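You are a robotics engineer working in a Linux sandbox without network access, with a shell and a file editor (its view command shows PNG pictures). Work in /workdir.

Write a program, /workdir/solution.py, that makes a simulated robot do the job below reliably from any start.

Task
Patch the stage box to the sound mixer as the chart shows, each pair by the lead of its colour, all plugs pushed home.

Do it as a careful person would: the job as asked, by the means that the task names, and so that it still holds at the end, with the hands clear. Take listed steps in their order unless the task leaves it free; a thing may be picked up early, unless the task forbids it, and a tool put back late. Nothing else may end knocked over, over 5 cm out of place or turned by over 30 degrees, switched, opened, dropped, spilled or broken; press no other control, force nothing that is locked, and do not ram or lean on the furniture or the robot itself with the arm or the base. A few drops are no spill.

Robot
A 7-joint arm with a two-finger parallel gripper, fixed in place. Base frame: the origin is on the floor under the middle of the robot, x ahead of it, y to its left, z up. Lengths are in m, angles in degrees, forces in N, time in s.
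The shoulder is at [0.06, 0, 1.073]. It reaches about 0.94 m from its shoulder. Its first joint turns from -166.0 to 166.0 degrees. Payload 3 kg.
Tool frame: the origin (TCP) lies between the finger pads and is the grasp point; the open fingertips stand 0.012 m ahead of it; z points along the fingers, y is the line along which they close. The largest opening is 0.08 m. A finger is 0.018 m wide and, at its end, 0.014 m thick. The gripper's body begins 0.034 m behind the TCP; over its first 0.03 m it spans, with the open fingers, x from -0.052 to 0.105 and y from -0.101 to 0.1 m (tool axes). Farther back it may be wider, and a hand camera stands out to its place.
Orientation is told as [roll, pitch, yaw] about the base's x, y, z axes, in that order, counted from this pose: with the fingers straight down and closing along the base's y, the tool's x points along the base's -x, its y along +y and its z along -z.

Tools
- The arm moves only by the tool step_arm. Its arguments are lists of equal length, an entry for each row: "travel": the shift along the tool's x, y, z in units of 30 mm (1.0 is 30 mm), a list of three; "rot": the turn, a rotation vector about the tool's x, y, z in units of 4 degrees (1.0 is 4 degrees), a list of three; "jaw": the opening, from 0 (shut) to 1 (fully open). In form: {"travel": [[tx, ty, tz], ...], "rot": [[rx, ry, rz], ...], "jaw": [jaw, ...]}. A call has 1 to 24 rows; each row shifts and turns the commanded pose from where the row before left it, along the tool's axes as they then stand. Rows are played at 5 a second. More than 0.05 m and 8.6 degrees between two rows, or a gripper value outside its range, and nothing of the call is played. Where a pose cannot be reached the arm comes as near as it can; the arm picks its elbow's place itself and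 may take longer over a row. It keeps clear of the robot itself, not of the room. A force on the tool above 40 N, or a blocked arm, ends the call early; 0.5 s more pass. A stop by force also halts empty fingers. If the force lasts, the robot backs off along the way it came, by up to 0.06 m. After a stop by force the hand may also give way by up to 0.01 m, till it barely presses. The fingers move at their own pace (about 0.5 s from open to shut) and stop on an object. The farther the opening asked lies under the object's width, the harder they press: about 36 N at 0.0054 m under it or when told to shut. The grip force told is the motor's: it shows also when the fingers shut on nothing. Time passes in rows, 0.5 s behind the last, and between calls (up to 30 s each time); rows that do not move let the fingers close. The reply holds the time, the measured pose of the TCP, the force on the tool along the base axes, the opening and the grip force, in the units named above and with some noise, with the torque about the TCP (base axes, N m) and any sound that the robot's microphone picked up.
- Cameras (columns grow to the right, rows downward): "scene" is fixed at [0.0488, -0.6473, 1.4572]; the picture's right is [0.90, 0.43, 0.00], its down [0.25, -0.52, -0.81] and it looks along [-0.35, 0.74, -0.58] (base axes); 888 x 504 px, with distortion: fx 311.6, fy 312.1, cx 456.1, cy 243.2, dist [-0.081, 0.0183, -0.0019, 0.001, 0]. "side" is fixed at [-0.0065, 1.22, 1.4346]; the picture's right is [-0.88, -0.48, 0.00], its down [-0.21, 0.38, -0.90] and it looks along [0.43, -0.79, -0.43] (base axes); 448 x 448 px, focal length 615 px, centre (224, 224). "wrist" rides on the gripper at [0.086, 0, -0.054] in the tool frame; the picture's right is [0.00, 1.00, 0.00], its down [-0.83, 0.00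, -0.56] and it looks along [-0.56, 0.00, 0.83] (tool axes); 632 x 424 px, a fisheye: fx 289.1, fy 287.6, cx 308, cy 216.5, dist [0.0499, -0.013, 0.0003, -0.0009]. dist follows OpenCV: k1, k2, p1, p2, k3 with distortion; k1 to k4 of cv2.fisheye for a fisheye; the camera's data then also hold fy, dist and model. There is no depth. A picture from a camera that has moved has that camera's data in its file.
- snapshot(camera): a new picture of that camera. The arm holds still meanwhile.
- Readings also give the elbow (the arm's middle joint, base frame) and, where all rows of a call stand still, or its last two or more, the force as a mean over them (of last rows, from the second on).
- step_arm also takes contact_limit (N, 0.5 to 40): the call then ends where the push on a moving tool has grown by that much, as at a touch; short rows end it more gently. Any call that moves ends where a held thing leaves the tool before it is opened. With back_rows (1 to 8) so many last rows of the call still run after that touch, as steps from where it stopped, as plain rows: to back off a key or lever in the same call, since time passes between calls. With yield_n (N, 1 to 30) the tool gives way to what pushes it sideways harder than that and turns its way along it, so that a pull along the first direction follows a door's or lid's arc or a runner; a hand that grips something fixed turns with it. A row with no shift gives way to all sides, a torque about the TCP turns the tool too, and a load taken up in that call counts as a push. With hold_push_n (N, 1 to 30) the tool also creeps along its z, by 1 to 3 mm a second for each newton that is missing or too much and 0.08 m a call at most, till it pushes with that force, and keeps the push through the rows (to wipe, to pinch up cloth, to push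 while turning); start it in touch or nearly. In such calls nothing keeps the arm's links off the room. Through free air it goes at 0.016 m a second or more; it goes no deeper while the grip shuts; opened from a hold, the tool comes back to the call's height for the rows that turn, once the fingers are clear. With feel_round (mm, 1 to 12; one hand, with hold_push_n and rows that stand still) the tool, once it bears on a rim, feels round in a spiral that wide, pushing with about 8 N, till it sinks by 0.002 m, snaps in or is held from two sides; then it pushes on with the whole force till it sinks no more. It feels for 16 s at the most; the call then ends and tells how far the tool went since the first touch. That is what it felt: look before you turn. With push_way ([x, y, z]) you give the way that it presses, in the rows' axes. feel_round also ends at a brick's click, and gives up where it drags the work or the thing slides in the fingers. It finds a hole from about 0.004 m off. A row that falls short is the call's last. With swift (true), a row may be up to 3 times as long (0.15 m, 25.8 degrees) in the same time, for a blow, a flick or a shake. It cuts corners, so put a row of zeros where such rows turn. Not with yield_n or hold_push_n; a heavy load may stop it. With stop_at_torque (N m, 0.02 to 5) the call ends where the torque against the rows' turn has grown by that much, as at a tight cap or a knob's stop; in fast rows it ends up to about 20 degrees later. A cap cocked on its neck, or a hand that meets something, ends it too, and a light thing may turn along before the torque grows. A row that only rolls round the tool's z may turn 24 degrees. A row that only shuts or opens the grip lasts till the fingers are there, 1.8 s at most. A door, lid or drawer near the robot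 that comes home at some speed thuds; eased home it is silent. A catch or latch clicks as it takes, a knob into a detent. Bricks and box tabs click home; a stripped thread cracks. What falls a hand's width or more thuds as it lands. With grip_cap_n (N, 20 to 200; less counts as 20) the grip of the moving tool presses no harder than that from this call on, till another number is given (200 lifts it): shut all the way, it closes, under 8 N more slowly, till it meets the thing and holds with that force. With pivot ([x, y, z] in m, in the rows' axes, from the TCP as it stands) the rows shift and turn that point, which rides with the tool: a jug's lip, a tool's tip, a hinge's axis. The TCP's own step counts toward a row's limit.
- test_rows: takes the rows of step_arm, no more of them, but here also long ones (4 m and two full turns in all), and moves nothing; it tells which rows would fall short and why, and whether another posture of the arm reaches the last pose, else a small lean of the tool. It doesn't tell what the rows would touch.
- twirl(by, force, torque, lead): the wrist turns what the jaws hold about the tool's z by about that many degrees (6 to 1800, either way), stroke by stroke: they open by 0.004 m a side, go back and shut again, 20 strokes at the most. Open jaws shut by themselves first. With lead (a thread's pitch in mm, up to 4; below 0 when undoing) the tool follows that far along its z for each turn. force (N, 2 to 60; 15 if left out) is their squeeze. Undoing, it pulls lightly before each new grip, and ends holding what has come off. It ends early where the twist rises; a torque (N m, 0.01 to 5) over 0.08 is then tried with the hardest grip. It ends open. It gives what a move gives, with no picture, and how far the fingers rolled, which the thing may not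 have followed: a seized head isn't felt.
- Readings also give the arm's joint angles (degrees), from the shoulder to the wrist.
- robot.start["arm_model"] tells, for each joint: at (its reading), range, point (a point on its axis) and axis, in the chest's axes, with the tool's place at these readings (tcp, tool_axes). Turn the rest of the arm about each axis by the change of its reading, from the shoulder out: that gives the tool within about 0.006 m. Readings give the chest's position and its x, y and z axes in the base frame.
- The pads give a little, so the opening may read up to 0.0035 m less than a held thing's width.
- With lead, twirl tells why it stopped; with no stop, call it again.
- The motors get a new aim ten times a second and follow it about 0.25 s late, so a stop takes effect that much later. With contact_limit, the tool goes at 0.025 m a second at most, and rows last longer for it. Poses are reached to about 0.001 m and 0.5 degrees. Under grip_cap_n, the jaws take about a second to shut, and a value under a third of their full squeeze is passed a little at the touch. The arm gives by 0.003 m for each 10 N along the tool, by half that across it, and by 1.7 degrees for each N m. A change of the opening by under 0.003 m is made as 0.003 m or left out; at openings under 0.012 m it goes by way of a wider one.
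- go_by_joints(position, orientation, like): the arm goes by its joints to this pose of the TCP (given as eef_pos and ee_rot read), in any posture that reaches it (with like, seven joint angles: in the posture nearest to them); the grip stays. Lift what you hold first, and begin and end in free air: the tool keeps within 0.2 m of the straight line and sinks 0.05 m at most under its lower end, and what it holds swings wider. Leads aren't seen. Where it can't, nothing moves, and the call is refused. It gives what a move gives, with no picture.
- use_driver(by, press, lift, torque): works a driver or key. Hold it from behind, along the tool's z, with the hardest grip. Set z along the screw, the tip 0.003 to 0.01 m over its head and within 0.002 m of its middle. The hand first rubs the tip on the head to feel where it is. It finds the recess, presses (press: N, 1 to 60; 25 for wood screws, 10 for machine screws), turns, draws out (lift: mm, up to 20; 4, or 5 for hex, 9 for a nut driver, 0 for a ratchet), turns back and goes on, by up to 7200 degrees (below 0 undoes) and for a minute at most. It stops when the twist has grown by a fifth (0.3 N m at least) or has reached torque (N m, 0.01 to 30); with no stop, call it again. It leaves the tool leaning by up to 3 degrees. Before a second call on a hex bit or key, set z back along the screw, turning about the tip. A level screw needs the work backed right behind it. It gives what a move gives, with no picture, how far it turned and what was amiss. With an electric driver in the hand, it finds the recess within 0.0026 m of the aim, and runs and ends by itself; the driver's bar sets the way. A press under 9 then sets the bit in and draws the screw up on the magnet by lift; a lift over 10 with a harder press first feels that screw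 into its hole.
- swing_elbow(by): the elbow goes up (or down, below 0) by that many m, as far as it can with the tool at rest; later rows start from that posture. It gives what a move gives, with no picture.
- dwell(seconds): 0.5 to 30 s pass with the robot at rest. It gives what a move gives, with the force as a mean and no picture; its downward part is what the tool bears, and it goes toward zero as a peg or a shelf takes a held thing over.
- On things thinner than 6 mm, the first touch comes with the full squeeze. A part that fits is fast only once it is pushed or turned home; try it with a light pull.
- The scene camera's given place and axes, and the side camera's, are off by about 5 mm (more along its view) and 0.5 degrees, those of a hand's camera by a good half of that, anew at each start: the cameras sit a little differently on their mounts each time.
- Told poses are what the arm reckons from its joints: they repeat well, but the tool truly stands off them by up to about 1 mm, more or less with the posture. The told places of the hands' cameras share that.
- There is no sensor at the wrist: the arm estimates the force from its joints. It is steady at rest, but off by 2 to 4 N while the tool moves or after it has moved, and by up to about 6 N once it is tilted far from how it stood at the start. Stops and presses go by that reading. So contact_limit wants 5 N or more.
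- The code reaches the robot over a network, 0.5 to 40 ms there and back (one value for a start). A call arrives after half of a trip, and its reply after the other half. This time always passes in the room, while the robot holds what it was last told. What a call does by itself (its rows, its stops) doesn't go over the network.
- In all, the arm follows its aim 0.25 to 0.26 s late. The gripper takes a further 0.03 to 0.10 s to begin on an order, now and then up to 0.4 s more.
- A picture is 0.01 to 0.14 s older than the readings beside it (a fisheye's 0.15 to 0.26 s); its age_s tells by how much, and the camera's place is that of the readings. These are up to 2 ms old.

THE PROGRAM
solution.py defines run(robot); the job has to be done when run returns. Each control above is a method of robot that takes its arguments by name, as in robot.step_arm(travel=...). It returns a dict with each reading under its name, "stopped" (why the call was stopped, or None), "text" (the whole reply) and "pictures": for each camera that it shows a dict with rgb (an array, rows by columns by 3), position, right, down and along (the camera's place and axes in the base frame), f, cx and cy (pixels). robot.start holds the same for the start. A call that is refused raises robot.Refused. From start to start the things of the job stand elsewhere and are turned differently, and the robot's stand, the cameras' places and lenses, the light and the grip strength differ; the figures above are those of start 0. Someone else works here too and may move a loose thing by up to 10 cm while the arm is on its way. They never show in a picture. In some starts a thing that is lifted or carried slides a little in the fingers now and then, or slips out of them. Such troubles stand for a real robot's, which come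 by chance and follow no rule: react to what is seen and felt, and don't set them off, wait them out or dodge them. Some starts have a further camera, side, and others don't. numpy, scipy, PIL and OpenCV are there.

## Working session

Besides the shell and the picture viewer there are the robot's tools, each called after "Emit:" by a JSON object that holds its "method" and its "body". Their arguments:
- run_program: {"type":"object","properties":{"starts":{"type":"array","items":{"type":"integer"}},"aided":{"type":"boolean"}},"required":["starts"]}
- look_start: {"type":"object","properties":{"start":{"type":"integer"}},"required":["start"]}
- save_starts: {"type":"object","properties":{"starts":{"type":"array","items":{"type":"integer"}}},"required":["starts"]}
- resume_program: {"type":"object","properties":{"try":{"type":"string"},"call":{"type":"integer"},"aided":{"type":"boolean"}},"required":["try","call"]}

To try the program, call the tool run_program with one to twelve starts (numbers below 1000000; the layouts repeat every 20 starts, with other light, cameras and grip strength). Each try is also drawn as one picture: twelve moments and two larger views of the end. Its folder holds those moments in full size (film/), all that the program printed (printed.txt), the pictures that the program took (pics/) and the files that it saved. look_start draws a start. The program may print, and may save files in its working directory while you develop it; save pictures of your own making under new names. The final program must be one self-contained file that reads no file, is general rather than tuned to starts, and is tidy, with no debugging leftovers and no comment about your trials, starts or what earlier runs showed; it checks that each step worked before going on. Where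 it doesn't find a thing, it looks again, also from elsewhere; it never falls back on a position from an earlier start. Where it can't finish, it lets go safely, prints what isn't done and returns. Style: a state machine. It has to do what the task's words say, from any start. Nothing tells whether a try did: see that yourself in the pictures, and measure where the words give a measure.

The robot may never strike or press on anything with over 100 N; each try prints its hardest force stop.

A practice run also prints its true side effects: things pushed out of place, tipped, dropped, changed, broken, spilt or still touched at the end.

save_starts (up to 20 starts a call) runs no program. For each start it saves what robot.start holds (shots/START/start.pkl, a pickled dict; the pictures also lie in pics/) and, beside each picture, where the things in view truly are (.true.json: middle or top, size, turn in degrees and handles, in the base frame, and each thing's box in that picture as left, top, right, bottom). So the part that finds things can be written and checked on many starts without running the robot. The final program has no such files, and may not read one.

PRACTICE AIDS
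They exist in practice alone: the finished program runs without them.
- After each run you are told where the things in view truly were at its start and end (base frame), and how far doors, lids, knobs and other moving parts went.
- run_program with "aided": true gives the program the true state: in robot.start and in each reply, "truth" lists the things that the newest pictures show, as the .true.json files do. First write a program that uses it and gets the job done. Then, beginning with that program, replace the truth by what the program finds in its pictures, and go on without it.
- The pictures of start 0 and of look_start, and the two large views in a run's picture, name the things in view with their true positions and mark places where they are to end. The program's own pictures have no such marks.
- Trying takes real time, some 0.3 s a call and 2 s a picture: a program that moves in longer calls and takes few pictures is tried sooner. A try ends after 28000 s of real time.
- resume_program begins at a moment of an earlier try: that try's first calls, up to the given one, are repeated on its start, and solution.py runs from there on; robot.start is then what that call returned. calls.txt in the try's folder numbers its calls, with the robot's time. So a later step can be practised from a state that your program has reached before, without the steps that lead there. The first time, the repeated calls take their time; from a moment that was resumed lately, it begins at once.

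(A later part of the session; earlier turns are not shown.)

```bash
cd /workdir && cat src/a_head.py src/b_boxes.py src/c_chart.py
```

```text
"""Patch the stage box to the sound mixer as the chart shows.

The hand camera finds the two rows of sockets and reads the chart against the
labels on the boxes.  Then one plug after the other is picked up, measured in
the fingers and pushed home.  A plug that the hand cannot take from the side is
first pinched by the ends of its barrel and laid down where there is room.

Lengths are in metres and angles in degrees.
"""
import itertools
from collections import Counter
from dataclasses import dataclass, replace
from functools import cached_property, lru_cache

import cv2
import numpy as np
from scipy.optimize import least_squares, linear_sum_assignment
from scipy.spatial.transform import Rotation

UP = np.array([0.0, 0.0, 1.0])

# A plug, measured along its axis from the middle of its barrel.
BARREL_HALF, BARREL_RADIUS = 0.0152, 0.007
PIN_END, PIN_RADIUS = 0.045, 0.0032
BOOT_END, BOOT_MIDDLE = -0.025, -0.0205
CORD_RADIUS, CORD_LENGTH = 0.0025, 0.51
CORD_BEND, EASY_SPAN = 0.11, 0.45           # a seated plug's cord bends so far back, and then spans this
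HUES = {"red": 357.0, "orange": 26.0, "yellow": 51.0, "green": 134.0, "blue": 217.0}
COLOURS = (*HUES, "white")

# A box and its row of sockets.
SOCKETS, SOCKET_PITCH, SOCKET_HEIGHT = 6, 0.04, 0.04
RING_RADIUS, HOLE_RADIUS, LABEL_RISE = 0.0086, 0.004, 0.022
HOME_DEPTH, HOME_TOLERANCE = 0.0305, 0.0015  # of a pin's tip behind the ring
BOX_LENGTH, BOX_DEPTH, BOX_HEIGHT = 0.26, 0.12, 0.076
BOX_FRICTION, FRICTION_RADIUS = 28.0, 0.07    # N, and the lever at which it resists a turn
FARTHEST_SHOVE = 0.03
USUAL_TABLE_HEIGHT = 0.75

# The arm and the hand.
WRIST_TO_TCP, WRIST_OFFSET, LONGEST_STRETCH = 0.207, 0.088, 0.708
YAW_RANGE = (-108, 198)
FINGERTIP, FINGER_HALF_WIDTH, FULL_OPENING = 0.012, 0.009, 0.08

# How the hand works.
DEEP_GRIP = 0.0048                          # the fingertips' depth under a plug's axis
PINCH_RISE, PINCH_OPENING = 0.004, 0.044    # their height over it, and their gap, for a pinch
SPARE = 0.002                               # room for the error of a plug's place in a scan
HOVER, CARRY_HEIGHT, TRAVEL_HEIGHT = 0.045, 0.1, 0.135
OVERVIEW = (0, 0.1, 0.2, 0, -15)            # of a box: across, out, height, turn and lean


# --------------------------------------------------------------------------
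# Geometry
# --------------------------------------------------------------------------

def unit(v):
    v = np.asarray(v, float)
    return v / (np.linalg.norm(v, axis=-1, keepdims=True) + 1e-12)


def heading(yaw):
    """The level unit vector at this yaw."""
    return np.array([np.cos(np.radians(yaw)), np.sin(np.radians(yaw)), 0.0])


def yaw_of(v):
    return float(np.degrees(np.arctan2(v[1], v[0])))


def wrap(angle):
    return (angle + 180.0) % 360.0 - 180.0


def flat_distance(a, b):
    return float(np.linalg.norm((np.asarray(a) - b)[:2]))


def tool_axes(yaw, lean=0.0, roll=0.0):
    """Tool axes with the camera facing `yaw` and the fingers leaning that way by `lean`."""
    turn = Rotation.from_euler("xyz", [roll, -lean, yaw], degrees=True)
    return turn.as_matrix() @ np.diag([-1.0, 1.0, -1.0])


@dataclass
class Pose:
    """A place of the TCP, with the hand's angles as in `tool_axes`."""
    position: np.ndarray
    yaw: float
    lean: float = 0.0
    roll: float = 0.0

    @classmethod
    def of(cls, reading):
        roll, pitch, yaw = reading["ee_rot"]
        return cls(np.array(reading["eef_pos"], float), yaw, -pitch, roll)

    @cached_property
    def axes(self):
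        return tool_axes(self.yaw, self.lean, self.roll)

    def shifted(self, offset):
        return replace(self, position=self.position + offset)

    def at_height(self, z):
        return self.shifted((z - self.position[2]) * UP)

    def spun(self, angle):
        """The pose turned about the line of the fingers."""
        axes = self.axes @ Rotation.from_euler("z", angle, degrees=True).as_matrix()
        roll, pitch, yaw = Rotation.from_matrix(axes @ tool_axes(0)).as_euler("xyz", degrees=True)
        return Pose(self.position, yaw, -pitch, roll)


def hand_parts(opening):
    """The hand as blocks, each with its limits along the tool's x, y and z."""
    half = opening / 2
    parts = [((-0.052, -0.02), (-0.017, 0.017), (-0.09, -0.044)),
             ((0.06, 0.1), (-0.014, 0.014), (-0.075, -0.048))]
    for side in (-1, 1):
        parts.append(((-0.0095, 0.0095), (side * half, side * (half + 0.0135)), (-0.011, FINGERTIP)))
        parts.append(((-0.011, 0.011), (side * (half + 0.005), side * (half + 0.022)), (-0.034, -0.009)))
        for y in np.arange(0, 0.1, 0.025):
            parts.append(((-0.019, 0.019), (side * y, side * (y + 0.026)), (-0.07, -0.034)))
    return parts


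def grid(*axes):
    """All combinations of the given values, one in each row."""
    return np.stack(np.meshgrid(*axes, indexing="ij"), -1).reshape(-1, len(axes))


# --------------------------------------------------------------------------
# Pictures
# --------------------------------------------------------------------------

class View:
    """A fisheye picture of the hand camera, with the camera's place."""

    def __init__(self, picture, reading, mount_error=np.zeros(6)):
        self.rgb = np.ascontiguousarray(picture["rgb"])
        self.tool, self.opening = Pose.of(reading), reading["opening"]
        self.focal = np.array([picture["f"], picture["fy"]], float)
        self.middle = np.array([picture["cx"], picture["cy"]], float)
        self.dist = np.asarray(picture["dist"], float)
        self.told_position = np.asarray(picture["position"], float)
        told_axes = np.column_stack([picture["right"], picture["down"], picture["along"]])
        self.told_axes = Rotation.from_matrix(told_axes).as_matrix()
        self.correct(mount_error)

    def correct(self, mount_error):
        """Allow for the camera's shift and turn on its mount, given in its own axes."""
        self.position = self.told_position + self.told_axes @ mount_error[:3]
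        self.axes = self.told_axes @ Rotation.from_rotvec(mount_error[3:]).as_matrix()

    def _stretch(self, angle):
        square, k = angle * angle, self.dist
        return 1 + square * (k[0] + square * (k[1] + square * (k[2] + square * k[3])))

    def project(self, points):
        local = (np.asarray(points, float) - self.position) @ self.axes
        radius = np.hypot(local[..., 0], local[..., 1]) + 1e-12
        angle = np.arctan2(radius, local[..., 2])
        scale = angle * self._stretch(angle) / radius
        return self.middle + self.focal * local[..., :2] * scale[..., None]

    def rays(self, pixels):
        plane = (np.asarray(pixels, float) - self.middle) / self.focal
        radius = np.linalg.norm(plane, axis=-1, keepdims=True) + 1e-12
        angle = radius
        for _ in range(8):
            angle = radius / self._stretch(angle)
        return np.concatenate([plane / radius * np.sin(angle), np.cos(angle)], -1) @ self.axes.T

    def hit(self, pixels, point, normal):
        """Where the rays of these pixels meet a plane."""
        rays = self.rays(pixels)
        length = ((point - self.position) @ normal) / (rays @ normal)
        return self.position + rays * length[..., None]

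    def shows(self, pixels):
        """Which pixels lie within the picture and the lens's circle."""
        height, width = self.rgb.shape[:2]
        inside = ((pixels > 2) & (pixels < [width - 3, height - 3])).all(-1)
        return inside & (np.linalg.norm(pixels - self.middle, axis=-1) < 0.475 * width)

    def cover(self, solids):
        """A mask of the pixels that convex solids cover, each given by points on it."""
        mask = np.zeros(self.rgb.shape[:2], np.float32)
        for points in solids:
            outline = cv2.convexHull(np.round(self.project(points) * 16).astype(np.int32))
            cv2.fillConvexPoly(mask, outline, 1.0, shift=4)
        return mask

    @cached_property
    def hand(self):
        """A mask of the pixels that the hand itself covers."""
        return self.cover(self.tool.position + grid(*part) @ self.tool.axes.T
                          for part in hand_parts(self.opening) if part[0][1] < 0.05)

    @cached_property
    def fingers(self):
        """Like `hand`, but a little smaller, so that the flanks of a held plug lie outside it."""
        return cv2.erode(self.hand, np.ones((1, 11)))

    @cached_property
    def tones(self):
        return blur(self.rgb.astype(np.float32), 0.6)

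    @cached_property
    def light(self):
        """The brightness round each pixel, against which its edges are weighed."""
        return blur(grey(self.rgb), 4.0) + 25

    @cached_property
    def shares(self):
        return colour_shares(blur(self.rgb, 0.6), white_of(self.rgb))


def sample(image, pixels):
    """An image's values at any array of pixel places."""
    count = pixels[..., 0].size
    flat = np.zeros((-(-count // 1024) * 1024, 2), np.float32)
    flat[:count] = pixels.reshape(-1, 2)
    values = cv2.remap(image, flat.reshape(-1, 1024, 2), None, cv2.INTER_LINEAR,
                       borderMode=cv2.BORDER_REPLICATE)
    return values.reshape(len(flat), -1)[:count].reshape(pixels.shape[:-1] + image.shape[2:])


class Sheet:
    """A rectangle in the room, cut into square cells, onto which views are redrawn."""

    def __init__(self, centre, right, down, width, height, cell):
        self.right, self.down, self.cell = right, down, cell
        columns, rows = int(round(width / cell)) + 1, int(round(height / cell)) + 1
        self.corner = centre - (right * (columns - 1) + down * (rows - 1)) * cell / 2
        self.points = self.point(*np.meshgrid(np.arange(columns), np.arange(rows)))

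    def point(self, column, row):
        return self.corner + self.cell * (np.multiply.outer(column, self.right)
                                          + np.multiply.outer(row, self.down))

    def cells(self, points):
        offset = (np.asarray(points) - self.corner) / self.cell
        return np.stack([offset @ self.right, offset @ self.down], -1)

    def draw(self, view, image=None):
        """The view (or an image made of it) on this sheet, and which cells it covers."""
        pixels = view.project(self.points)
        image = view.rgb if image is None else image
        return sample(image.astype(np.float32), pixels), view.shows(pixels)


def grey(rgb):
    return rgb.astype(np.float32).mean(-1)


def blur(image, sigma):
    return cv2.GaussianBlur(image, (0, 0), sigma)


def disc(radius):
    size = 2 * int(round(radius)) + 1
    return cv2.getStructuringElement(cv2.MORPH_ELLIPSE, (size, size))


def peaks(score, floor, spacing):
    """Local maxima above a floor as (column, row, value), the best first."""
    top = (score >= cv2.dilate(score, disc(spacing))) & (score > floor)
    rows, columns = np.nonzero(top)
    return sorted(zip(columns, rows, score[rows, columns]), key=lambda peak: -peak[2])


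def summit(score):
    """The highest point of a score map, to a fraction of a cell, and its value."""
    row, column = np.unravel_index(np.argmax(score), score.shape)
    place = np.array([column, row], float)
    if 0 < row < score.shape[0] - 1 and 0 < column < score.shape[1] - 1:
        for k, (a, b, c) in enumerate((score[row, column - 1:column + 2], score[row - 1:row + 2, column])):
            place[k] += 0.5 * (a - c) / min(a - 2 * b + c, -1e-9)
    return place, float(score[row, column])


def colour_shares(rgb, white, palest=0.22):
    """For each hue of the leads, how surely (0 to 1) each pixel has it."""
    balanced = np.clip(rgb.astype(np.float32) / 255 * (white.mean() / white), 0, 1).astype(np.float32)
    hue, saturation, value = np.moveaxis(cv2.cvtColor(balanced, cv2.COLOR_RGB2HSV), -1, 0)
    vivid = np.clip((saturation - palest) / 0.2, 0, 1) * np.clip((saturation * value - 0.04) / 0.04, 0, 1)
    bounds = {"red": (335, 372), "orange": (12, 41), "yellow": (41, 75), "green": (95, 170), "blue": (198, 232)}
    shares = {}
    for colour, (low, high) in bounds.items():
        inside = (high - low) / 2 - np.abs(wrap(hue - (low + high) / 2))
        shares[colour] = (vivid * np.clip(0.5 + inside / 6, 0, 1)).astype(np.float32)
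    return shares


def white_of(rgb):
    """The colour that grey things have in this picture."""
    pixels = rgb[::4, ::4].reshape(-1, 3).astype(np.float32)
    high, low = pixels.max(1), pixels.min(1)
    pale = pixels[(high < 250) & (low > 0.7 * high) & (high > np.percentile(high, 35))]
    return np.median(pale, 0) if len(pale) > 100 else np.ones(3, np.float32)


# --------------------------------------------------------------------------
# The boxes
# --------------------------------------------------------------------------

@dataclass
class Box:
    """A box, placed by the middle of its row of sockets and the way that plugs go in."""
    middle: np.ndarray
    yaw: float

    @property
    def inward(self):
        return heading(self.yaw)

    @property
    def right(self):
        return heading(self.yaw - 90)

    def socket(self, index):
        return self.middle + np.multiply.outer((np.asarray(index) - (SOCKETS - 1) / 2) * SOCKET_PITCH, self.right)

    def local(self, points):
        """Points as (to the right, in front of the face, above the table)."""
        offset = np.asarray(points) - self.middle
        return np.stack([offset @ self.right, -offset @ self.inward, offset[..., 2] + SOCKET_HEIGHT], -1)

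    def distance(self, points):
        """How far points are from the box."""
        middle = np.array([0, -BOX_DEPTH / 2, 0])
        half = np.array([BOX_LENGTH / 2, BOX_DEPTH / 2, BOX_HEIGHT])
        return np.linalg.norm(np.maximum(np.abs(self.local(points) - middle) - half, 0), axis=-1)


def between(boxes):
    """The line through both rows of sockets, as one box."""
    across = boxes[1].middle - boxes[0].middle
    yaw = yaw_of(across) + 90 * np.sign(across @ boxes[0].right)
    return Box((boxes[0].middle + boxes[1].middle) / 2, wrap(yaw))


def glimpse_stage_box(view, shoulder):
    """A rough place for the stage box: the largest blue patch of a box's size within reach."""
    blue = colour_shares(blur(view.rgb, 1.0), white_of(view.rgb))["blue"]
    centre = np.array([shoulder[0], shoulder[1], USUAL_TABLE_HEIGHT + BOX_HEIGHT / 2])
    sheet = Sheet(centre, heading(-90), heading(180), 2.1, 2.1, 0.005)
    share, covered = sheet.draw(view, blue)
    mask = ((share > 0.5) & covered).astype(np.uint8)
    mask = cv2.morphologyEx(cv2.morphologyEx(mask, cv2.MORPH_OPEN, disc(2)), cv2.MORPH_CLOSE, disc(5))
    outlines = cv2.findContours(mask, cv2.RETR_EXTERNAL, cv2.CHAIN_APPROX_SIMPLE)[0]
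    for outline in sorted(outlines, key=cv2.contourArea, reverse=True):
        corners = sheet.point(*cv2.boxPoints(cv2.minAreaRect(outline)).T)
        short, long = sorted((corners[1] - corners[0], corners[2] - corners[1]), key=np.linalg.norm)
        if 0.17 < np.linalg.norm(long) < 0.42 and 0.07 < np.linalg.norm(short) < 0.26:
            inward = unit(np.cross(UP, long))
            inward *= np.sign(inward @ (corners.mean(0) - centre))
            return Box(corners.mean(0) - inward * np.linalg.norm(short) * 0.4, yaw_of(inward))
    return None


def ring_pattern(cell, scale=1.0):
    """A socket as it looks from the front: a dark hole in a light ring on a darker face."""
    half = int(round(1.3 * RING_RADIUS * scale / cell))
    radius = np.hypot(*np.mgrid[-half:half + 1, -half:half + 1]) * cell / scale
    ring = np.clip((RING_RADIUS - radius) / cell + 0.5, 0, 1) * np.clip((radius - HOLE_RADIUS) / cell + 0.5, 0, 1)
    return blur(ring.astype(np.float32), 0.0005 / cell)


def match_row(view, near):
    """The row of sockets in a view, given a box that stands roughly where it is."""
    sheet = Sheet(near.middle, near.right, -UP, 0.7, 0.3, 0.001)
    image, covered = sheet.draw(view, grey(view.rgb))
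    score = np.zeros(image.shape, np.float32)
    for scale in (0.7, 0.83, 1.0, 1.2, 1.45):
        pattern = ring_pattern(sheet.cell, scale)
        half = len(pattern) // 2
        inner = score[half:-half, half:-half]
        np.maximum(inner, cv2.matchTemplate(image, pattern, cv2.TM_CCOEFF_NORMED), out=inner)
    found = peaks(score * covered, 0.68, 8)[:24]
    pixels = np.array([view.project(sheet.point(column, row)) for column, row, _ in found])
    rows = []
    for first, last in itertools.permutations(pixels, 2):
        rays = view.rays([first, last])
        if rays[:, 2].max() > -0.1:
            continue
        ends = rays / -rays[:, 2:]
        ends = view.position + ends * (SOCKETS - 1) * SOCKET_PITCH / np.linalg.norm(ends[1] - ends[0])
        box = Box(ends.mean(0), yaw_of(ends[1] - ends[0]) + 90)
        expected = view.project(box.socket(np.arange(SOCKETS)))
        miss = np.linalg.norm(expected[:, None] - pixels, axis=-1).min(1)
        if miss.max() < 2.0 and abs(wrap(box.yaw - near.yaw)) < 45 and np.linalg.norm(box.middle - near.middle) < 0.16:
            rows.append((miss.max(), box))
    return min(rows, key=lambda row: row[0])[1] if rows else None


def find_row(view, near):
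    """As `match_row`, but bearing a wrong guess at the box's yaw and distance."""
    rows = (match_row(view, Box(near.middle + shift * near.inward, near.yaw + turn))
            for turn in (0, -14, 14, -28, 28) for shift in (0, -0.05, 0.05))
    return next((row for row in rows if row is not None), None)


def locate_ring(view, box, centre, search=0.005, hidden=None):
    """The pixel of a socket's middle, if its ring shows near `centre`.

    `hidden` tells which pixels of the view something else covers.
    """
    cell = 0.0004
    pattern = ring_pattern(cell)
    size = (len(pattern) - 1) * cell + 2 * search
    sheet = Sheet(centre, box.right, -UP, size, size, cell)
    image, covered = sheet.draw(view, grey(view.rgb))
    if hidden is not None:
        covered &= sheet.draw(view, hidden)[0] < 0.5
    weight = covered.astype(np.float32)
    ones = np.ones_like(pattern)

    def total(picture, kernel):
        return cv2.matchTemplate(picture * weight, kernel, cv2.TM_CCORR).astype(float)

    image = (image - image.mean()) / 255
    count = total(weight, ones) + 1e-6
    sum_image, sum_pattern = total(image, ones), total(weight, pattern)
    spread = (total(image ** 2, ones) - sum_image ** 2 / count) * (total(weight, pattern ** 2) - sum_pattern ** 2 / count)
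    score = (total(image, pattern) - sum_image * sum_pattern / count) / np.sqrt(np.maximum(spread, 1e-3))
    place, value = summit(score * (count > 0.35 * pattern.size))
    if value < 0.75 or place.min() < 1 or place.max() > len(score) - 2:
        return None
    return view.project(sheet.point(*(place + len(pattern) // 2)))


def faces_camera(view, box, centre):
    """Whether a socket is seen from near enough and squarely enough to be measured."""
    sight = centre - view.position
    return np.linalg.norm(sight) < 0.36 and unit(sight) @ box.inward > 0.5


def calibrate(views, boxes, mount_error, search):
    """Fit the boxes' places and the camera's error on its mount to the rings in all views.

    Returns the boxes, the mount error and the typical miss in pixels.
    """
    sightings = []
    for view in views:
        view.correct(mount_error)
        for b, box in enumerate(boxes):
            for index in range(SOCKETS):
                if faces_camera(view, box, box.socket(index)):
                    pixel = locate_ring(view, box, box.socket(index), search)
                    if pixel is not None:
                        sightings.append((view, b, index, pixel))

    def unpack(x):
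        return [Box(np.array([*x[7 + 3 * b:9 + 3 * b], x[6]]), x[9 + 3 * b]) for b in range(len(boxes))]

    def misses(x):
        fitted = unpack(x)
        for view in views:
            view.correct(x[:6])
        miss = [view.project(fitted[b].socket(index)) - pixel for view, b, index, pixel in sightings]
        return np.concatenate([*miss, x[:3] / 0.003, x[3:6] / np.radians(0.3)])

    start = np.concatenate([mount_error, [boxes[0].middle[2]], *([*box.middle[:2], box.yaw] for box in boxes)])
    fit = least_squares(misses, start, loss="soft_l1", f_scale=0.5, x_scale="jac")
    miss = misses(fit.x)[:-6]
    enough = all(sum(s[1] == b for s in sightings) >= 2 * SOCKETS for b in range(len(boxes)))
    return unpack(fit.x), fit.x[:6], float(np.median(np.abs(miss))) if enough else np.inf


def top_marks(view, box, margin=0.0):
    """The print and the knobs on a box's top, as seen from straight above."""
    centre = box.middle + BOX_DEPTH / 2 * box.inward + (BOX_HEIGHT - SOCKET_HEIGHT) * UP
    sheet = Sheet(centre, box.right, -box.inward, BOX_LENGTH - 0.01 + 2 * margin, BOX_DEPTH - 0.01 + 2 * margin, 0.001)
    image, covered = sheet.draw(view, np.log(grey(view.rgb) + 25))
    seen = cv2.erode((covered & (sheet.draw(view, view.hand)[0] < 0.5)).astype(np.uint8), disc(5))
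    return (blur(image, 1.0) - blur(image, 4.0)) * seen


def track_box(view, box, marks):
    """Where a box stands now, by the marks on its top, or None if they don't show."""
    def search(box, margin, turns):
        results = []
        for turn in turns:
            turned = Box(box.middle, box.yaw + turn)
            place, value = summit(cv2.matchTemplate(top_marks(view, turned, margin), marks, cv2.TM_CCORR_NORMED))
            shift = place * 0.001 - margin
            results.append((value, Box(box.middle + shift @ [turned.right, -turned.inward], turned.yaw)))
        return max(results, key=lambda result: result[0])

    value, found = search(box, 0.015, np.arange(-4, 4.1, 1))
    if value < 0.6:
        found = search(box, 0.12, np.arange(-36, 37, 2))[1]
    value, found = search(found, 0.005, np.arange(-1, 1.1, 0.125))
    return found if value > 0.5 else None


# --------------------------------------------------------------------------
# The chart
# --------------------------------------------------------------------------

def word_shape(ink, margin=0, stretch=1.0, slant=0.0):
    """A word's ink, centred and brought to a standard size, with a margin to slide it in."""
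    weight = (np.clip(ink - 0.3 * np.percentile(ink, 98), 0, None) + 1e-9).ravel()
    cells = grid(np.arange(ink.shape[0]), np.arange(ink.shape[1]))[:, ::-1]
    centre = np.average(cells, 0, weight)
    spread = np.sqrt(np.average((cells - centre) ** 2, 0, weight))
    x, y = np.meshgrid(np.arange(-40 - 4 * margin, 41 + 4 * margin), np.arange(-12 - margin, 13 + margin))
    x, y = x * stretch * spread[0] / 18, y * spread[1] / 5.5
    return blur(sample(np.pad(ink, 1), centre + 1 + np.stack([x + slant * y, y], -1)), 1.0)


def match_word(ink, labels):
    """How well a word matches each of a box's labels."""
    shapes = [word_shape(ink, 2, stretch, slant) for stretch, slant in grid(np.linspace(0.9, 1.1, 7), [-0.15, 0, 0.15])]
    return [np.mean([max(cv2.matchTemplate(shape, look, cv2.TM_CCOEFF_NORMED).max() for shape in shapes)
                     for look in label] or 0.0) for label in labels]


def read_labels(views, box):
    """For each socket the shape of its label, in the two views that show it best."""
    labels = []
    for index in range(SOCKETS):
        centre = box.socket(index) + LABEL_RISE * UP
        sheet = Sheet(centre, box.right, -UP, 0.97 * SOCKET_PITCH, 0.017, 0.0004)
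        shapes = []
        for view in sorted(views, key=lambda view: -unit(centre - view.position) @ box.inward
                           / np.linalg.norm(centre - view.position)):
            image, covered = sheet.draw(view, grey(view.rgb))
            if covered.all() and not sheet.draw(view, view.hand)[0].any():
                shapes.append(word_shape(np.clip(image - np.percentile(image, 30), 0, None)))
        labels.append(shapes[:2])
    return labels


def find_chart_rows(view, boxes):
    """The pixels of both ends of each coloured lead drawn on the chart, from the top down."""
    front = between(boxes)
    centre = front.middle + front.inward * (BOX_DEPTH + 0.08) + 0.1 * UP
    sheet = Sheet(centre, front.right, -UP, 0.7, 0.4, 0.001)
    sights = sheet.points - view.position
    clear = np.ones(sights.shape[:2], bool)
    for box in boxes:
        top = view.position + sights * ((box.middle[2] - SOCKET_HEIGHT + BOX_HEIGHT - view.position[2])
                                        / np.minimum(sights[..., 2:], -1e-6))
        clear &= (box.local(top)[..., 1] < -BOX_DEPTH - 0.004) | (np.abs(box.local(top)[..., 0]) > BOX_LENGTH)
    rows = []
    for colour, share in colour_shares(blur(view.rgb, 0.6), white_of(view.rgb), 0.12).items():
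        image, covered = sheet.draw(view, share)
        mask = cv2.morphologyEx(((image > 0.5) & covered & clear).astype(np.uint8), cv2.MORPH_OPEN, np.ones((3, 3)))
        mask = cv2.morphologyEx(mask, cv2.MORPH_CLOSE, np.ones((1, 41)))
        outlines = cv2.findContours(mask, cv2.RETR_EXTERNAL, cv2.CHAIN_APPROX_NONE)[0]
        if not outlines:
            return None
        filled = cv2.drawContours(np.zeros_like(mask), [max(outlines, key=cv2.contourArea)], 0, 1, -1)
        cells = np.argwhere(filled)[:, ::-1].astype(float)
        along = np.linalg.svd(cells - cells.mean(0), full_matrices=False)[2][0]
        along *= np.sign(along[0])
        reach = (cells - cells.mean(0)) @ along
        ends = cells.mean(0) + np.outer([reach.min(), reach.max()], along)
        rows.append((colour, ends))
    rows.sort(key=lambda row: row[1][:, 1].mean())
    return sheet, rows


def read_chart(view, boxes, labels):
    """For each colour its socket on either box, or None where the chart can't be read for sure."""
    found = find_chart_rows(view, boxes)
    if found is None:
        return None
    sheet, rows = found
    ends = np.concatenate([row[1] for row in rows])
    readings = []
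    for white_row in range(len(COLOURS)):
        lines = [line for line in range(len(COLOURS)) if line != white_row]
        ideal = np.array([(side, line) for line in lines for side in (-1.0, 1.0)])
        mapping = cv2.findHomography(ideal, ends)[0]
        if mapping is None or np.abs(cv2.perspectiveTransform(ideal[None], mapping)[0] - ends)[:, 1].max() > 3:
            continue
        colours = [row[0] for row in rows]
        colours.insert(white_row, "white")
        sockets, doubt = [], 0.0
        for columns, names in zip((np.linspace(-2.15, -1.08, 130), np.linspace(1.1, 1.7, 72)), labels):
            likeness = []
            for line in range(len(COLOURS)):
                places = np.stack(np.meshgrid(columns, line + np.linspace(-0.42, 0.42, 40)), -1)
                cells = cv2.perspectiveTransform(places, mapping)
                image = sample(grey(view.rgb), view.project(sheet.point(cells[..., 0], cells[..., 1])))
                ink = cv2.morphologyEx(image, cv2.MORPH_BLACKHAT, np.ones((25, 13)))
                likeness.append(match_word(ink, names))
            likeness = np.array(likeness)
            order = linear_sum_assignment(-likeness)[1]
            matched = likeness[:, order]
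            own = np.diag(matched)
            margin = (own[:, None] + own - matched - matched.T + np.eye(len(own))).min()
            doubt = max(doubt, 0.6 - own.min(), 0.06 - margin)
            sockets.append(order)
        if doubt <= 0:
            readings.append({colour: (int(a), int(b)) for colour, a, b in zip(colours, *sockets)})
    return readings[0] if len(readings) == 1 else None
```

```bash
cd /workdir && cat src/d_plugs.py src/e_arm.py
```

```text
# --------------------------------------------------------------------------
# The plugs
# --------------------------------------------------------------------------

@dataclass(eq=False)
class Plug:
    """A plug, placed by the middle of its barrel and the way its pin points."""
    colour: str
    centre: np.ndarray
    axis: np.ndarray
    score: float = 0.0

    @property
    def yaw(self):
        return yaw_of(self.axis)

    @property
    def slope(self):
        return float(np.degrees(np.arcsin(self.axis[2])))

    def point(self, along):
        return self.centre + np.multiply.outer(along, self.axis)

    def spine(self):
        """Points along the plug and its radius at each."""
        along = np.linspace(BOOT_END, PIN_END, 15)
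        return self.point(along), np.where(np.abs(along) <= BARREL_HALF, BARREL_RADIUS, PIN_RADIUS)

    def solid(self, start, end, radius):
        """Points round both ends of a stretch of the plug."""
        side = unit(np.cross(self.axis, UP))
        angles = np.linspace(0, 2 * np.pi, 12, endpoint=False)
        rim = radius * (np.outer(np.cos(angles), side) + np.outer(np.sin(angles), np.cross(side, self.axis)))
        return np.concatenate([self.point(start) + rim, self.point(end) + rim])


class TableMap:
    """A view redrawn as seen from above, with what each cell seems to show."""

    def __init__(self, view, sheet, hidden):
        self.sheet, self.view = sheet, view
        rgb, covered = sheet.draw(view)
        self.seen = covered & (sheet.draw(view, hidden)[0] < 0.5)
        self.shares = {colour: sheet.draw(view, share)[0] * self.seen for colour, share in view.shares.items()}
        self.coloured = np.max(list(self.shares.values()), 0)
        light = rgb.max(-1)
        coarse = cv2.resize(np.clip(light, 0, 255).astype(np.uint8), None, fx=0.5, fy=0.5, interpolation=cv2.INTER_AREA)
        table = cv2.resize(cv2.medianBlur(coarse, 21), light.shape[::-1]).astype(np.float32)
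        self.ratio = (light + 4) / (table + 4)
        plain = (1 - self.coloured) * self.seen
        self.shares["white"] = plain * np.clip((self.ratio - 0.82) / 0.36, 0, 1)
        self.black = self.seen * np.clip((0.8 - self.ratio) / 0.35, 0, 1)
        self.metal = cv2.dilate(plain * np.clip((np.abs(self.ratio - 1) - 0.06) / 0.25, 0, 1), disc(1))
        self.clutter = np.maximum(self.coloured, np.clip((np.abs(self.ratio - 1) - 0.08) / 0.08, 0, 1) * self.seen)

    def likeness(self, colour, centres, yaws):
        """How much plugs with these places and yaws (arrays of equal shape) look like being there."""
        forward = np.stack([np.cos(np.radians(yaws)), np.sin(np.radians(yaws)), 0 * yaws], -1)
        ahead = np.stack([forward @ self.sheet.right, forward @ self.sheet.down], -1) * 0.001 / self.sheet.cell
        aside = ahead[..., ::-1] * [-1, 1]
        cells = self.sheet.cells(centres)

        def values(image, along, across):
            spots = grid(along, across)
            return sample(image, cells[..., None, :] + spots[:, :1] * ahead[..., None, :]
                          + spots[:, 1:] * aside[..., None, :])

        share = self.shares[colour]
        barrel = np.linspace(-12, 12, 7)
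        boot = values(self.black, [-19, -21, -23], [-1, 1]).mean(-1)
        pin = values(self.metal, np.linspace(20, 43, 7), [0]).mean(-1)
        cord = values(share, [-29, -32, -35], [-1.5, 0, 1.5]).max(-1)
        if colour != "white":
            body = values(share, barrel * 1.08, [-4.5, 0, 4.5]).mean(-1)
            around = values(share, [-10, 0, 10], [-10.5, 10.5]).mean(-1) + values(share, [-20, 20], [-6, 6]).mean(-1)
            stray = values(share, [22, 26], [0]).mean(-1)
            return (body - 0.25 * around) * (0.35 + 0.3 * boot + 0.15 * pin + 0.2 * cord - 0.2 * stray)
        left, inner_left, middle, inner_right, right = (values(self.ratio, barrel, [t]) for t in (-10, -5, 0, 5, 10))
        flanks = np.minimum(*(np.clip(0.3 + (inner - outer) / 0.1, 0, 1).mean(-1)
                              for inner, outer in ((inner_left, left), (inner_right, right))))
        ridge = (middle - np.maximum(inner_left, inner_right)).mean(-1) / np.maximum(middle.mean(-1) - 0.9, 0.2)
        blemish = values(np.maximum(self.black, self.coloured), barrel * 1.08, [-3, 0, 3]).mean(-1)
        spread = np.minimum(*(values(self.black, [-21], [t])[..., 0] for t in (-9, 9)))
        endless = values(share, [22, 28, 34, 40, 52, 58], [0]).mean(-1)
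        return (np.sqrt(flanks * boot) * (0.4 + 0.4 * pin + 0.2 * cord) - blemish - 0.5 * spread
                - np.clip(ridge - 0.2, 0, 1) - 0.8 * np.clip(endless - 0.6, 0, 1))

    def find_plugs(self, colour):
        """The plugs of a colour that lie on the table, the surest first."""
        if colour == "white":
            boots = peaks(blur(self.black, 2.0) - blur(self.black, 7.0), 0.15, 5)[:60]
            spots = np.array([self.sheet.point(column, row) for column, row, _ in boots]).reshape(-1, 1, 3)
            yaws = np.tile(np.arange(0.0, 360, 5), (len(spots), 1))
            centres = spots - BOOT_MIDDLE * np.array([heading(yaw) for yaw in np.arange(0.0, 360, 5)])
        else:
            barrels = peaks(blur(self.shares[colour], 5.0), 0.45, 8)[:20]
            spots = np.array([self.sheet.point(column, row) for column, row, _ in barrels]).reshape(-1, 1, 3)
            yaws = np.tile(np.arange(0.0, 360, 10), (len(spots), 1))
            centres = np.repeat(spots, yaws.shape[1], 1)
        if len(spots) == 0:
            return []
        scores = self.likeness(colour, centres, yaws)
        plugs = []
        for k in np.argsort(-scores.max(1))[:6]:
            half_turns = np.abs(wrap(yaws[k] - yaws[k, scores[k].argmax()])) > 90
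            for best in (scores[k].argmax(), (scores[k] - 9 * ~half_turns).argmax()):
                plugs.append(self.settle(colour, centres[k, best], yaws[k, best]))
        return distinct(plugs)

    def settle(self, colour, centre, yaw):
        """The best fitting plug near a guess."""
        steps = grid(*[(-2, -1, 0, 1, 2)] * 3)
        for size in (2.0, 1.0, 0.5):
            centres = centre + 0.001 * size * steps * [1, 1, 0]
            yaws = yaw + 2 * size * steps[:, 2]
            scores = self.likeness(colour, centres, yaws) - 1e-4 * np.abs(steps).sum(1)
            centre, yaw = centres[scores.argmax()], yaws[scores.argmax()]
        return Plug(colour, centre, heading(yaw), float(scores.max()))


def distinct(plugs, spacing=0.012):
    """The plugs in order of their scores, without those that repeat a better one."""
    kept = []
    for plug in sorted(plugs, key=lambda plug: -plug.score):
        if all(flat_distance(plug.centre, other.centre) > spacing
               and flat_distance(plug.point(BOOT_MIDDLE), other.point(BOOT_MIDDLE)) > 0.008 for other in kept):
            kept.append(plug)
    return kept


def outline_of(plug, eye, pin=True):
    """Points on the plug's outline as seen from `eye`, the outline's direction and a weight for each."""
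    sight = eye - plug.centre
    towards = sight - (sight @ plug.axis) * plug.axis
    distance, towards = np.linalg.norm(towards), unit(towards)
    side = np.cross(plug.axis, towards)
    from_behind = -(sight @ plug.axis) > 0.3 * distance

    def flanks(alongs, radius, weight):
        angle = np.degrees(np.arccos(min(radius / distance, 0.9)))
        return [(along, radius, sign * angle, 0, weight) for along in alongs for sign in (-1, 1)]

    def arc(along, radius, angles, weight):
        return [(along, radius, sign * angle, 1, weight) for angle in angles for sign in (-1, 1)]

    parts = flanks(np.linspace(-0.0135, 0.0135, 9), P['r'], 1.0)
    parts += arc(P['front'], P['r'], (10, 30, 45, 60) if from_behind else (40, 50, 60, 70), 1.0)
    parts += arc(P['rear'], P['rr'], (110, 120, 130, 140) if from_behind else (40, 50, 60, 70), 1.0)
    if pin:
        parts += flanks(np.linspace(0.032, 0.042, 4), P['pr'], 0.3) + arc(P['tip'], P['tr'], (10, 35), 0.7)
    along, radius, angle, round_about, weights = np.array(parts).T[:, :, None]
    cos, sin = np.cos(np.radians(angle)), np.sin(np.radians(angle))
    points = plug.centre + along * plug.axis + radius * (cos * towards + sin * side)
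    return points, np.where(round_about, cos * side - sin * towards, plug.axis), weights[:, 0]

P=dict(r=0.00675,front=0.0151,rear=-0.0148,rr=0.0067,pr=0.003,tip=0.044,tr=0.0028)

def edges_along(plug, view, offsets, pin):
    """The outline's pixels and normals, the strength of edges at offsets across it, and the points' weights."""
    points, tangents, weights = outline_of(plug, view.position, pin)
    pixels = view.project(points)
    normals = unit(view.project(points + 1e-4 * tangents) - pixels)[:, ::-1] * [-1, 1]
    profile = sample(view.tones, pixels[:, None] + offsets[:, None] * normals[:, None])
    light = sample(view.light, pixels)[:, None]
    strength = np.linalg.norm(np.gradient(profile, offsets, axis=1), axis=-1) / light
    return pixels, normals, strength, weights * (view.shows(pixels) & (sample(view.fingers, pixels) < 0.5))


def fit_plug(guess, view, slack, pin=True):
    """Move a plug till its outline lies on the edges in a view.

    `slack` is how far the guess may be off: along the plug, sideways, up, in yaw and in slope.
    The result's score is the share of the outline that has an edge under it.
    """
    side = unit(np.cross(UP, guess.axis))
    up = np.cross(guess.axis, side)
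    offsets = np.arange(-8, 8.01, 0.25)

    def moved(x):
        shift, turn = (x * slack)[:3], np.radians((x * slack)[3:])
        return Plug(guess.colour, guess.centre + shift @ [guess.axis, side, up], unit(guess.axis + turn @ [side, up]))

    def support(x):
        _, _, strength, weights = edges_along(moved(x), view, np.linspace(-1, 1, 5), pin)
        return weights @ np.tanh(strength.max(1) / 0.12) / max(weights.sum(), 1.0)

    def refine(x):
        for reach in (3.0, 2.5, 2.0, 1.5, 1.2, 1.0, 1.0):
            pixels, normals, strength, weights = edges_along(moved(x), view, offsets, pin)
            nearness = np.exp(-0.5 * (offsets / reach) ** 2)
            pull = strength ** 3 * nearness + 1e-12
            miss = pull @ offsets / pull.sum(1)
            slopes = np.stack([((view.project(outline_of(moved(x + step), view.position, pin)[0]) - pixels)
                                * normals).sum(1) / 0.01 for step in 0.01 * np.eye(5)], 1)
            trust = weights * np.tanh((strength * nearness).max(1) / 0.12) / (0.3 + (miss / reach) ** 2)
            x = x + np.linalg.solve(np.eye(5) + slopes.T @ (slopes * trust[:, None]), slopes.T @ (miss * trust) - x)
        return x

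    fits = [refine(np.array([along, 0, 0, 0, 0.0])) for along in (0, -1, 1, -2, 2)]
    best = max(fits, key=lambda x: support(x) - 0.002 * x @ x)
    plug = moved(best)
    plug.score = float(support(best))
    return plug


# --------------------------------------------------------------------------
# The arm
# --------------------------------------------------------------------------

class Arm:
    """Straight moves, the grip and the hand camera."""

    def __init__(self, robot):
        self.robot, self.reading = robot, robot.start
        chest = np.array(robot.start["chest axes"]).T
        self.shoulder = robot.start["chest position"] + chest @ robot.start["arm_model"]["point"][1]
        self.asked_opening = FULL_OPENING
        self.mount_error = np.zeros(6)
        self.heard = ""

    @property
    def pose(self):
        return Pose.of(self.reading)

    @property
    def position(self):
        return self.pose.position

    @property
    def axes(self):
        return self.pose.axes

    @property
    def opening(self):
        return self.reading["opening"]

    def unwound(self, position, yaw):
        """The yaw as the last joint has to reach it, counted from the arm's own direction."""
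        return (yaw - yaw_of(position - self.shoulder) + 135) % 360 - 135

    def stretch(self, pose):
        """How far the wrist is from the shoulder in a pose."""
        along = pose.axes[:, 2]
        offset = pose.position - WRIST_TO_TCP * along - self.shoulder
        sideways = np.linalg.norm(offset - (offset @ along) * along)
        return float(np.hypot(sideways - WRIST_OFFSET, offset @ along))

    def reaches(self, pose, margin=0.0):
        return (self.stretch(pose) <= LONGEST_STRETCH - margin
                and YAW_RANGE[0] <= self.unwound(pose.position, pose.yaw) <= YAW_RANGE[1])

    def within_reach(self, pose):
        """The pose, drawn toward the shoulder as far as needed."""
        while self.stretch(pose) > LONGEST_STRETCH - 0.01:
            pose = pose.shifted(0.005 * unit((self.shoulder - pose.position) * [1, 1, 0]))
        return pose

    def play(self, travel, rot, **options):
        """Play rows given in m and degrees.  Tells why they were stopped, or None."""
        jaw = min(self.asked_opening / FULL_OPENING, 1.0)
        for first in range(0, len(travel), 24):
            rows = slice(first, first + 24)
            self.reading = self.robot.step_arm(travel=(np.array(travel[rows]) / 0.03).tolist(),
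                                               rot=(np.array(rot[rows]) / 4).tolist(),
                                               jaw=[jaw] * len(travel[rows]), **options)
            self.heard += str(self.reading.get("heard") or "")
            if self.reading["stopped"]:
                return self.reading["stopped"]
        return None

    def move(self, *poses, step=0.035, turn=7.0, **options):
        """Go through the poses in straight lines.  Tells why it was stopped, or None."""
        def angles(pose):
            yaw = yaw_of(pose.position - self.shoulder) + self.unwound(pose.position, pose.yaw)
            return np.array([yaw, pose.lean, pose.roll])

        position, axes, start = self.position, self.axes, angles(self.pose)
        travel, rot = [], []
        for pose in poses:
            end, way = angles(pose), pose.position - position
            count = int(max(np.linalg.norm(way) / step, np.linalg.norm(end - start) / turn)) + 1
            for k in range(1, count + 1):
                following = tool_axes(*(start + (end - start) * k / count))
                travel.append(axes.T @ way / count)
                rot.append(Rotation.from_matrix(axes.T @ following).as_rotvec(degrees=True))
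                axes = following
            travel.append(np.zeros(3))
            rot.append(np.zeros(3))
            position, start = pose.position, end
        return self.play(travel, rot, **options)

    def shift(self, offset, step=0.002, **options):
        """Shift the commanded pose, keeping any push that it has."""
        count = int(np.linalg.norm(offset) / step) + 1
        return self.play([self.axes.T @ offset / count] * count, [np.zeros(3)] * count, **options)

    def stroke(self, direction):
        """Push briskly, and ease off again."""
        return self.play([self.axes.T @ direction * length for length in (0.02, -0.008)], np.zeros((2, 3)))

    def wait(self, rows=1, **options):
        return self.play([np.zeros(3)] * rows, [np.zeros(3)] * rows, **options)

    def is_at(self, pose):
        return np.linalg.norm(self.position - pose.position) < 0.0025 and abs(wrap(self.pose.yaw - pose.yaw)) < 3

    def is_twisted(self):
        """Whether the elbow or the forearm has drifted to where the joints would run into their limits."""
        joints = self.reading["joint angles"]
        return abs(joints[2]) > 40 or abs(joints[4]) > 100

    def untwist(self):
        """Bring the elbow back over the line from the shoulder to the hand."""
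        like = [yaw_of(self.position - self.shoulder), 15, 0, self.reading["joint angles"][3], 0, 50,
                -self.unwound(self.position, self.pose.yaw)]
        self.reading = self.robot.go_by_joints(position=self.position.tolist(), orientation=self.reading["ee_rot"],
                                               like=[float(angle) for angle in like])

    def grip(self, opening, **options):
        self.asked_opening = opening
        self.wait(3, **options)

    def look(self):
        picture = self.robot.snapshot(camera="wrist")["pictures"]["wrist"]
        return View(picture, self.reading, self.mount_error)
```

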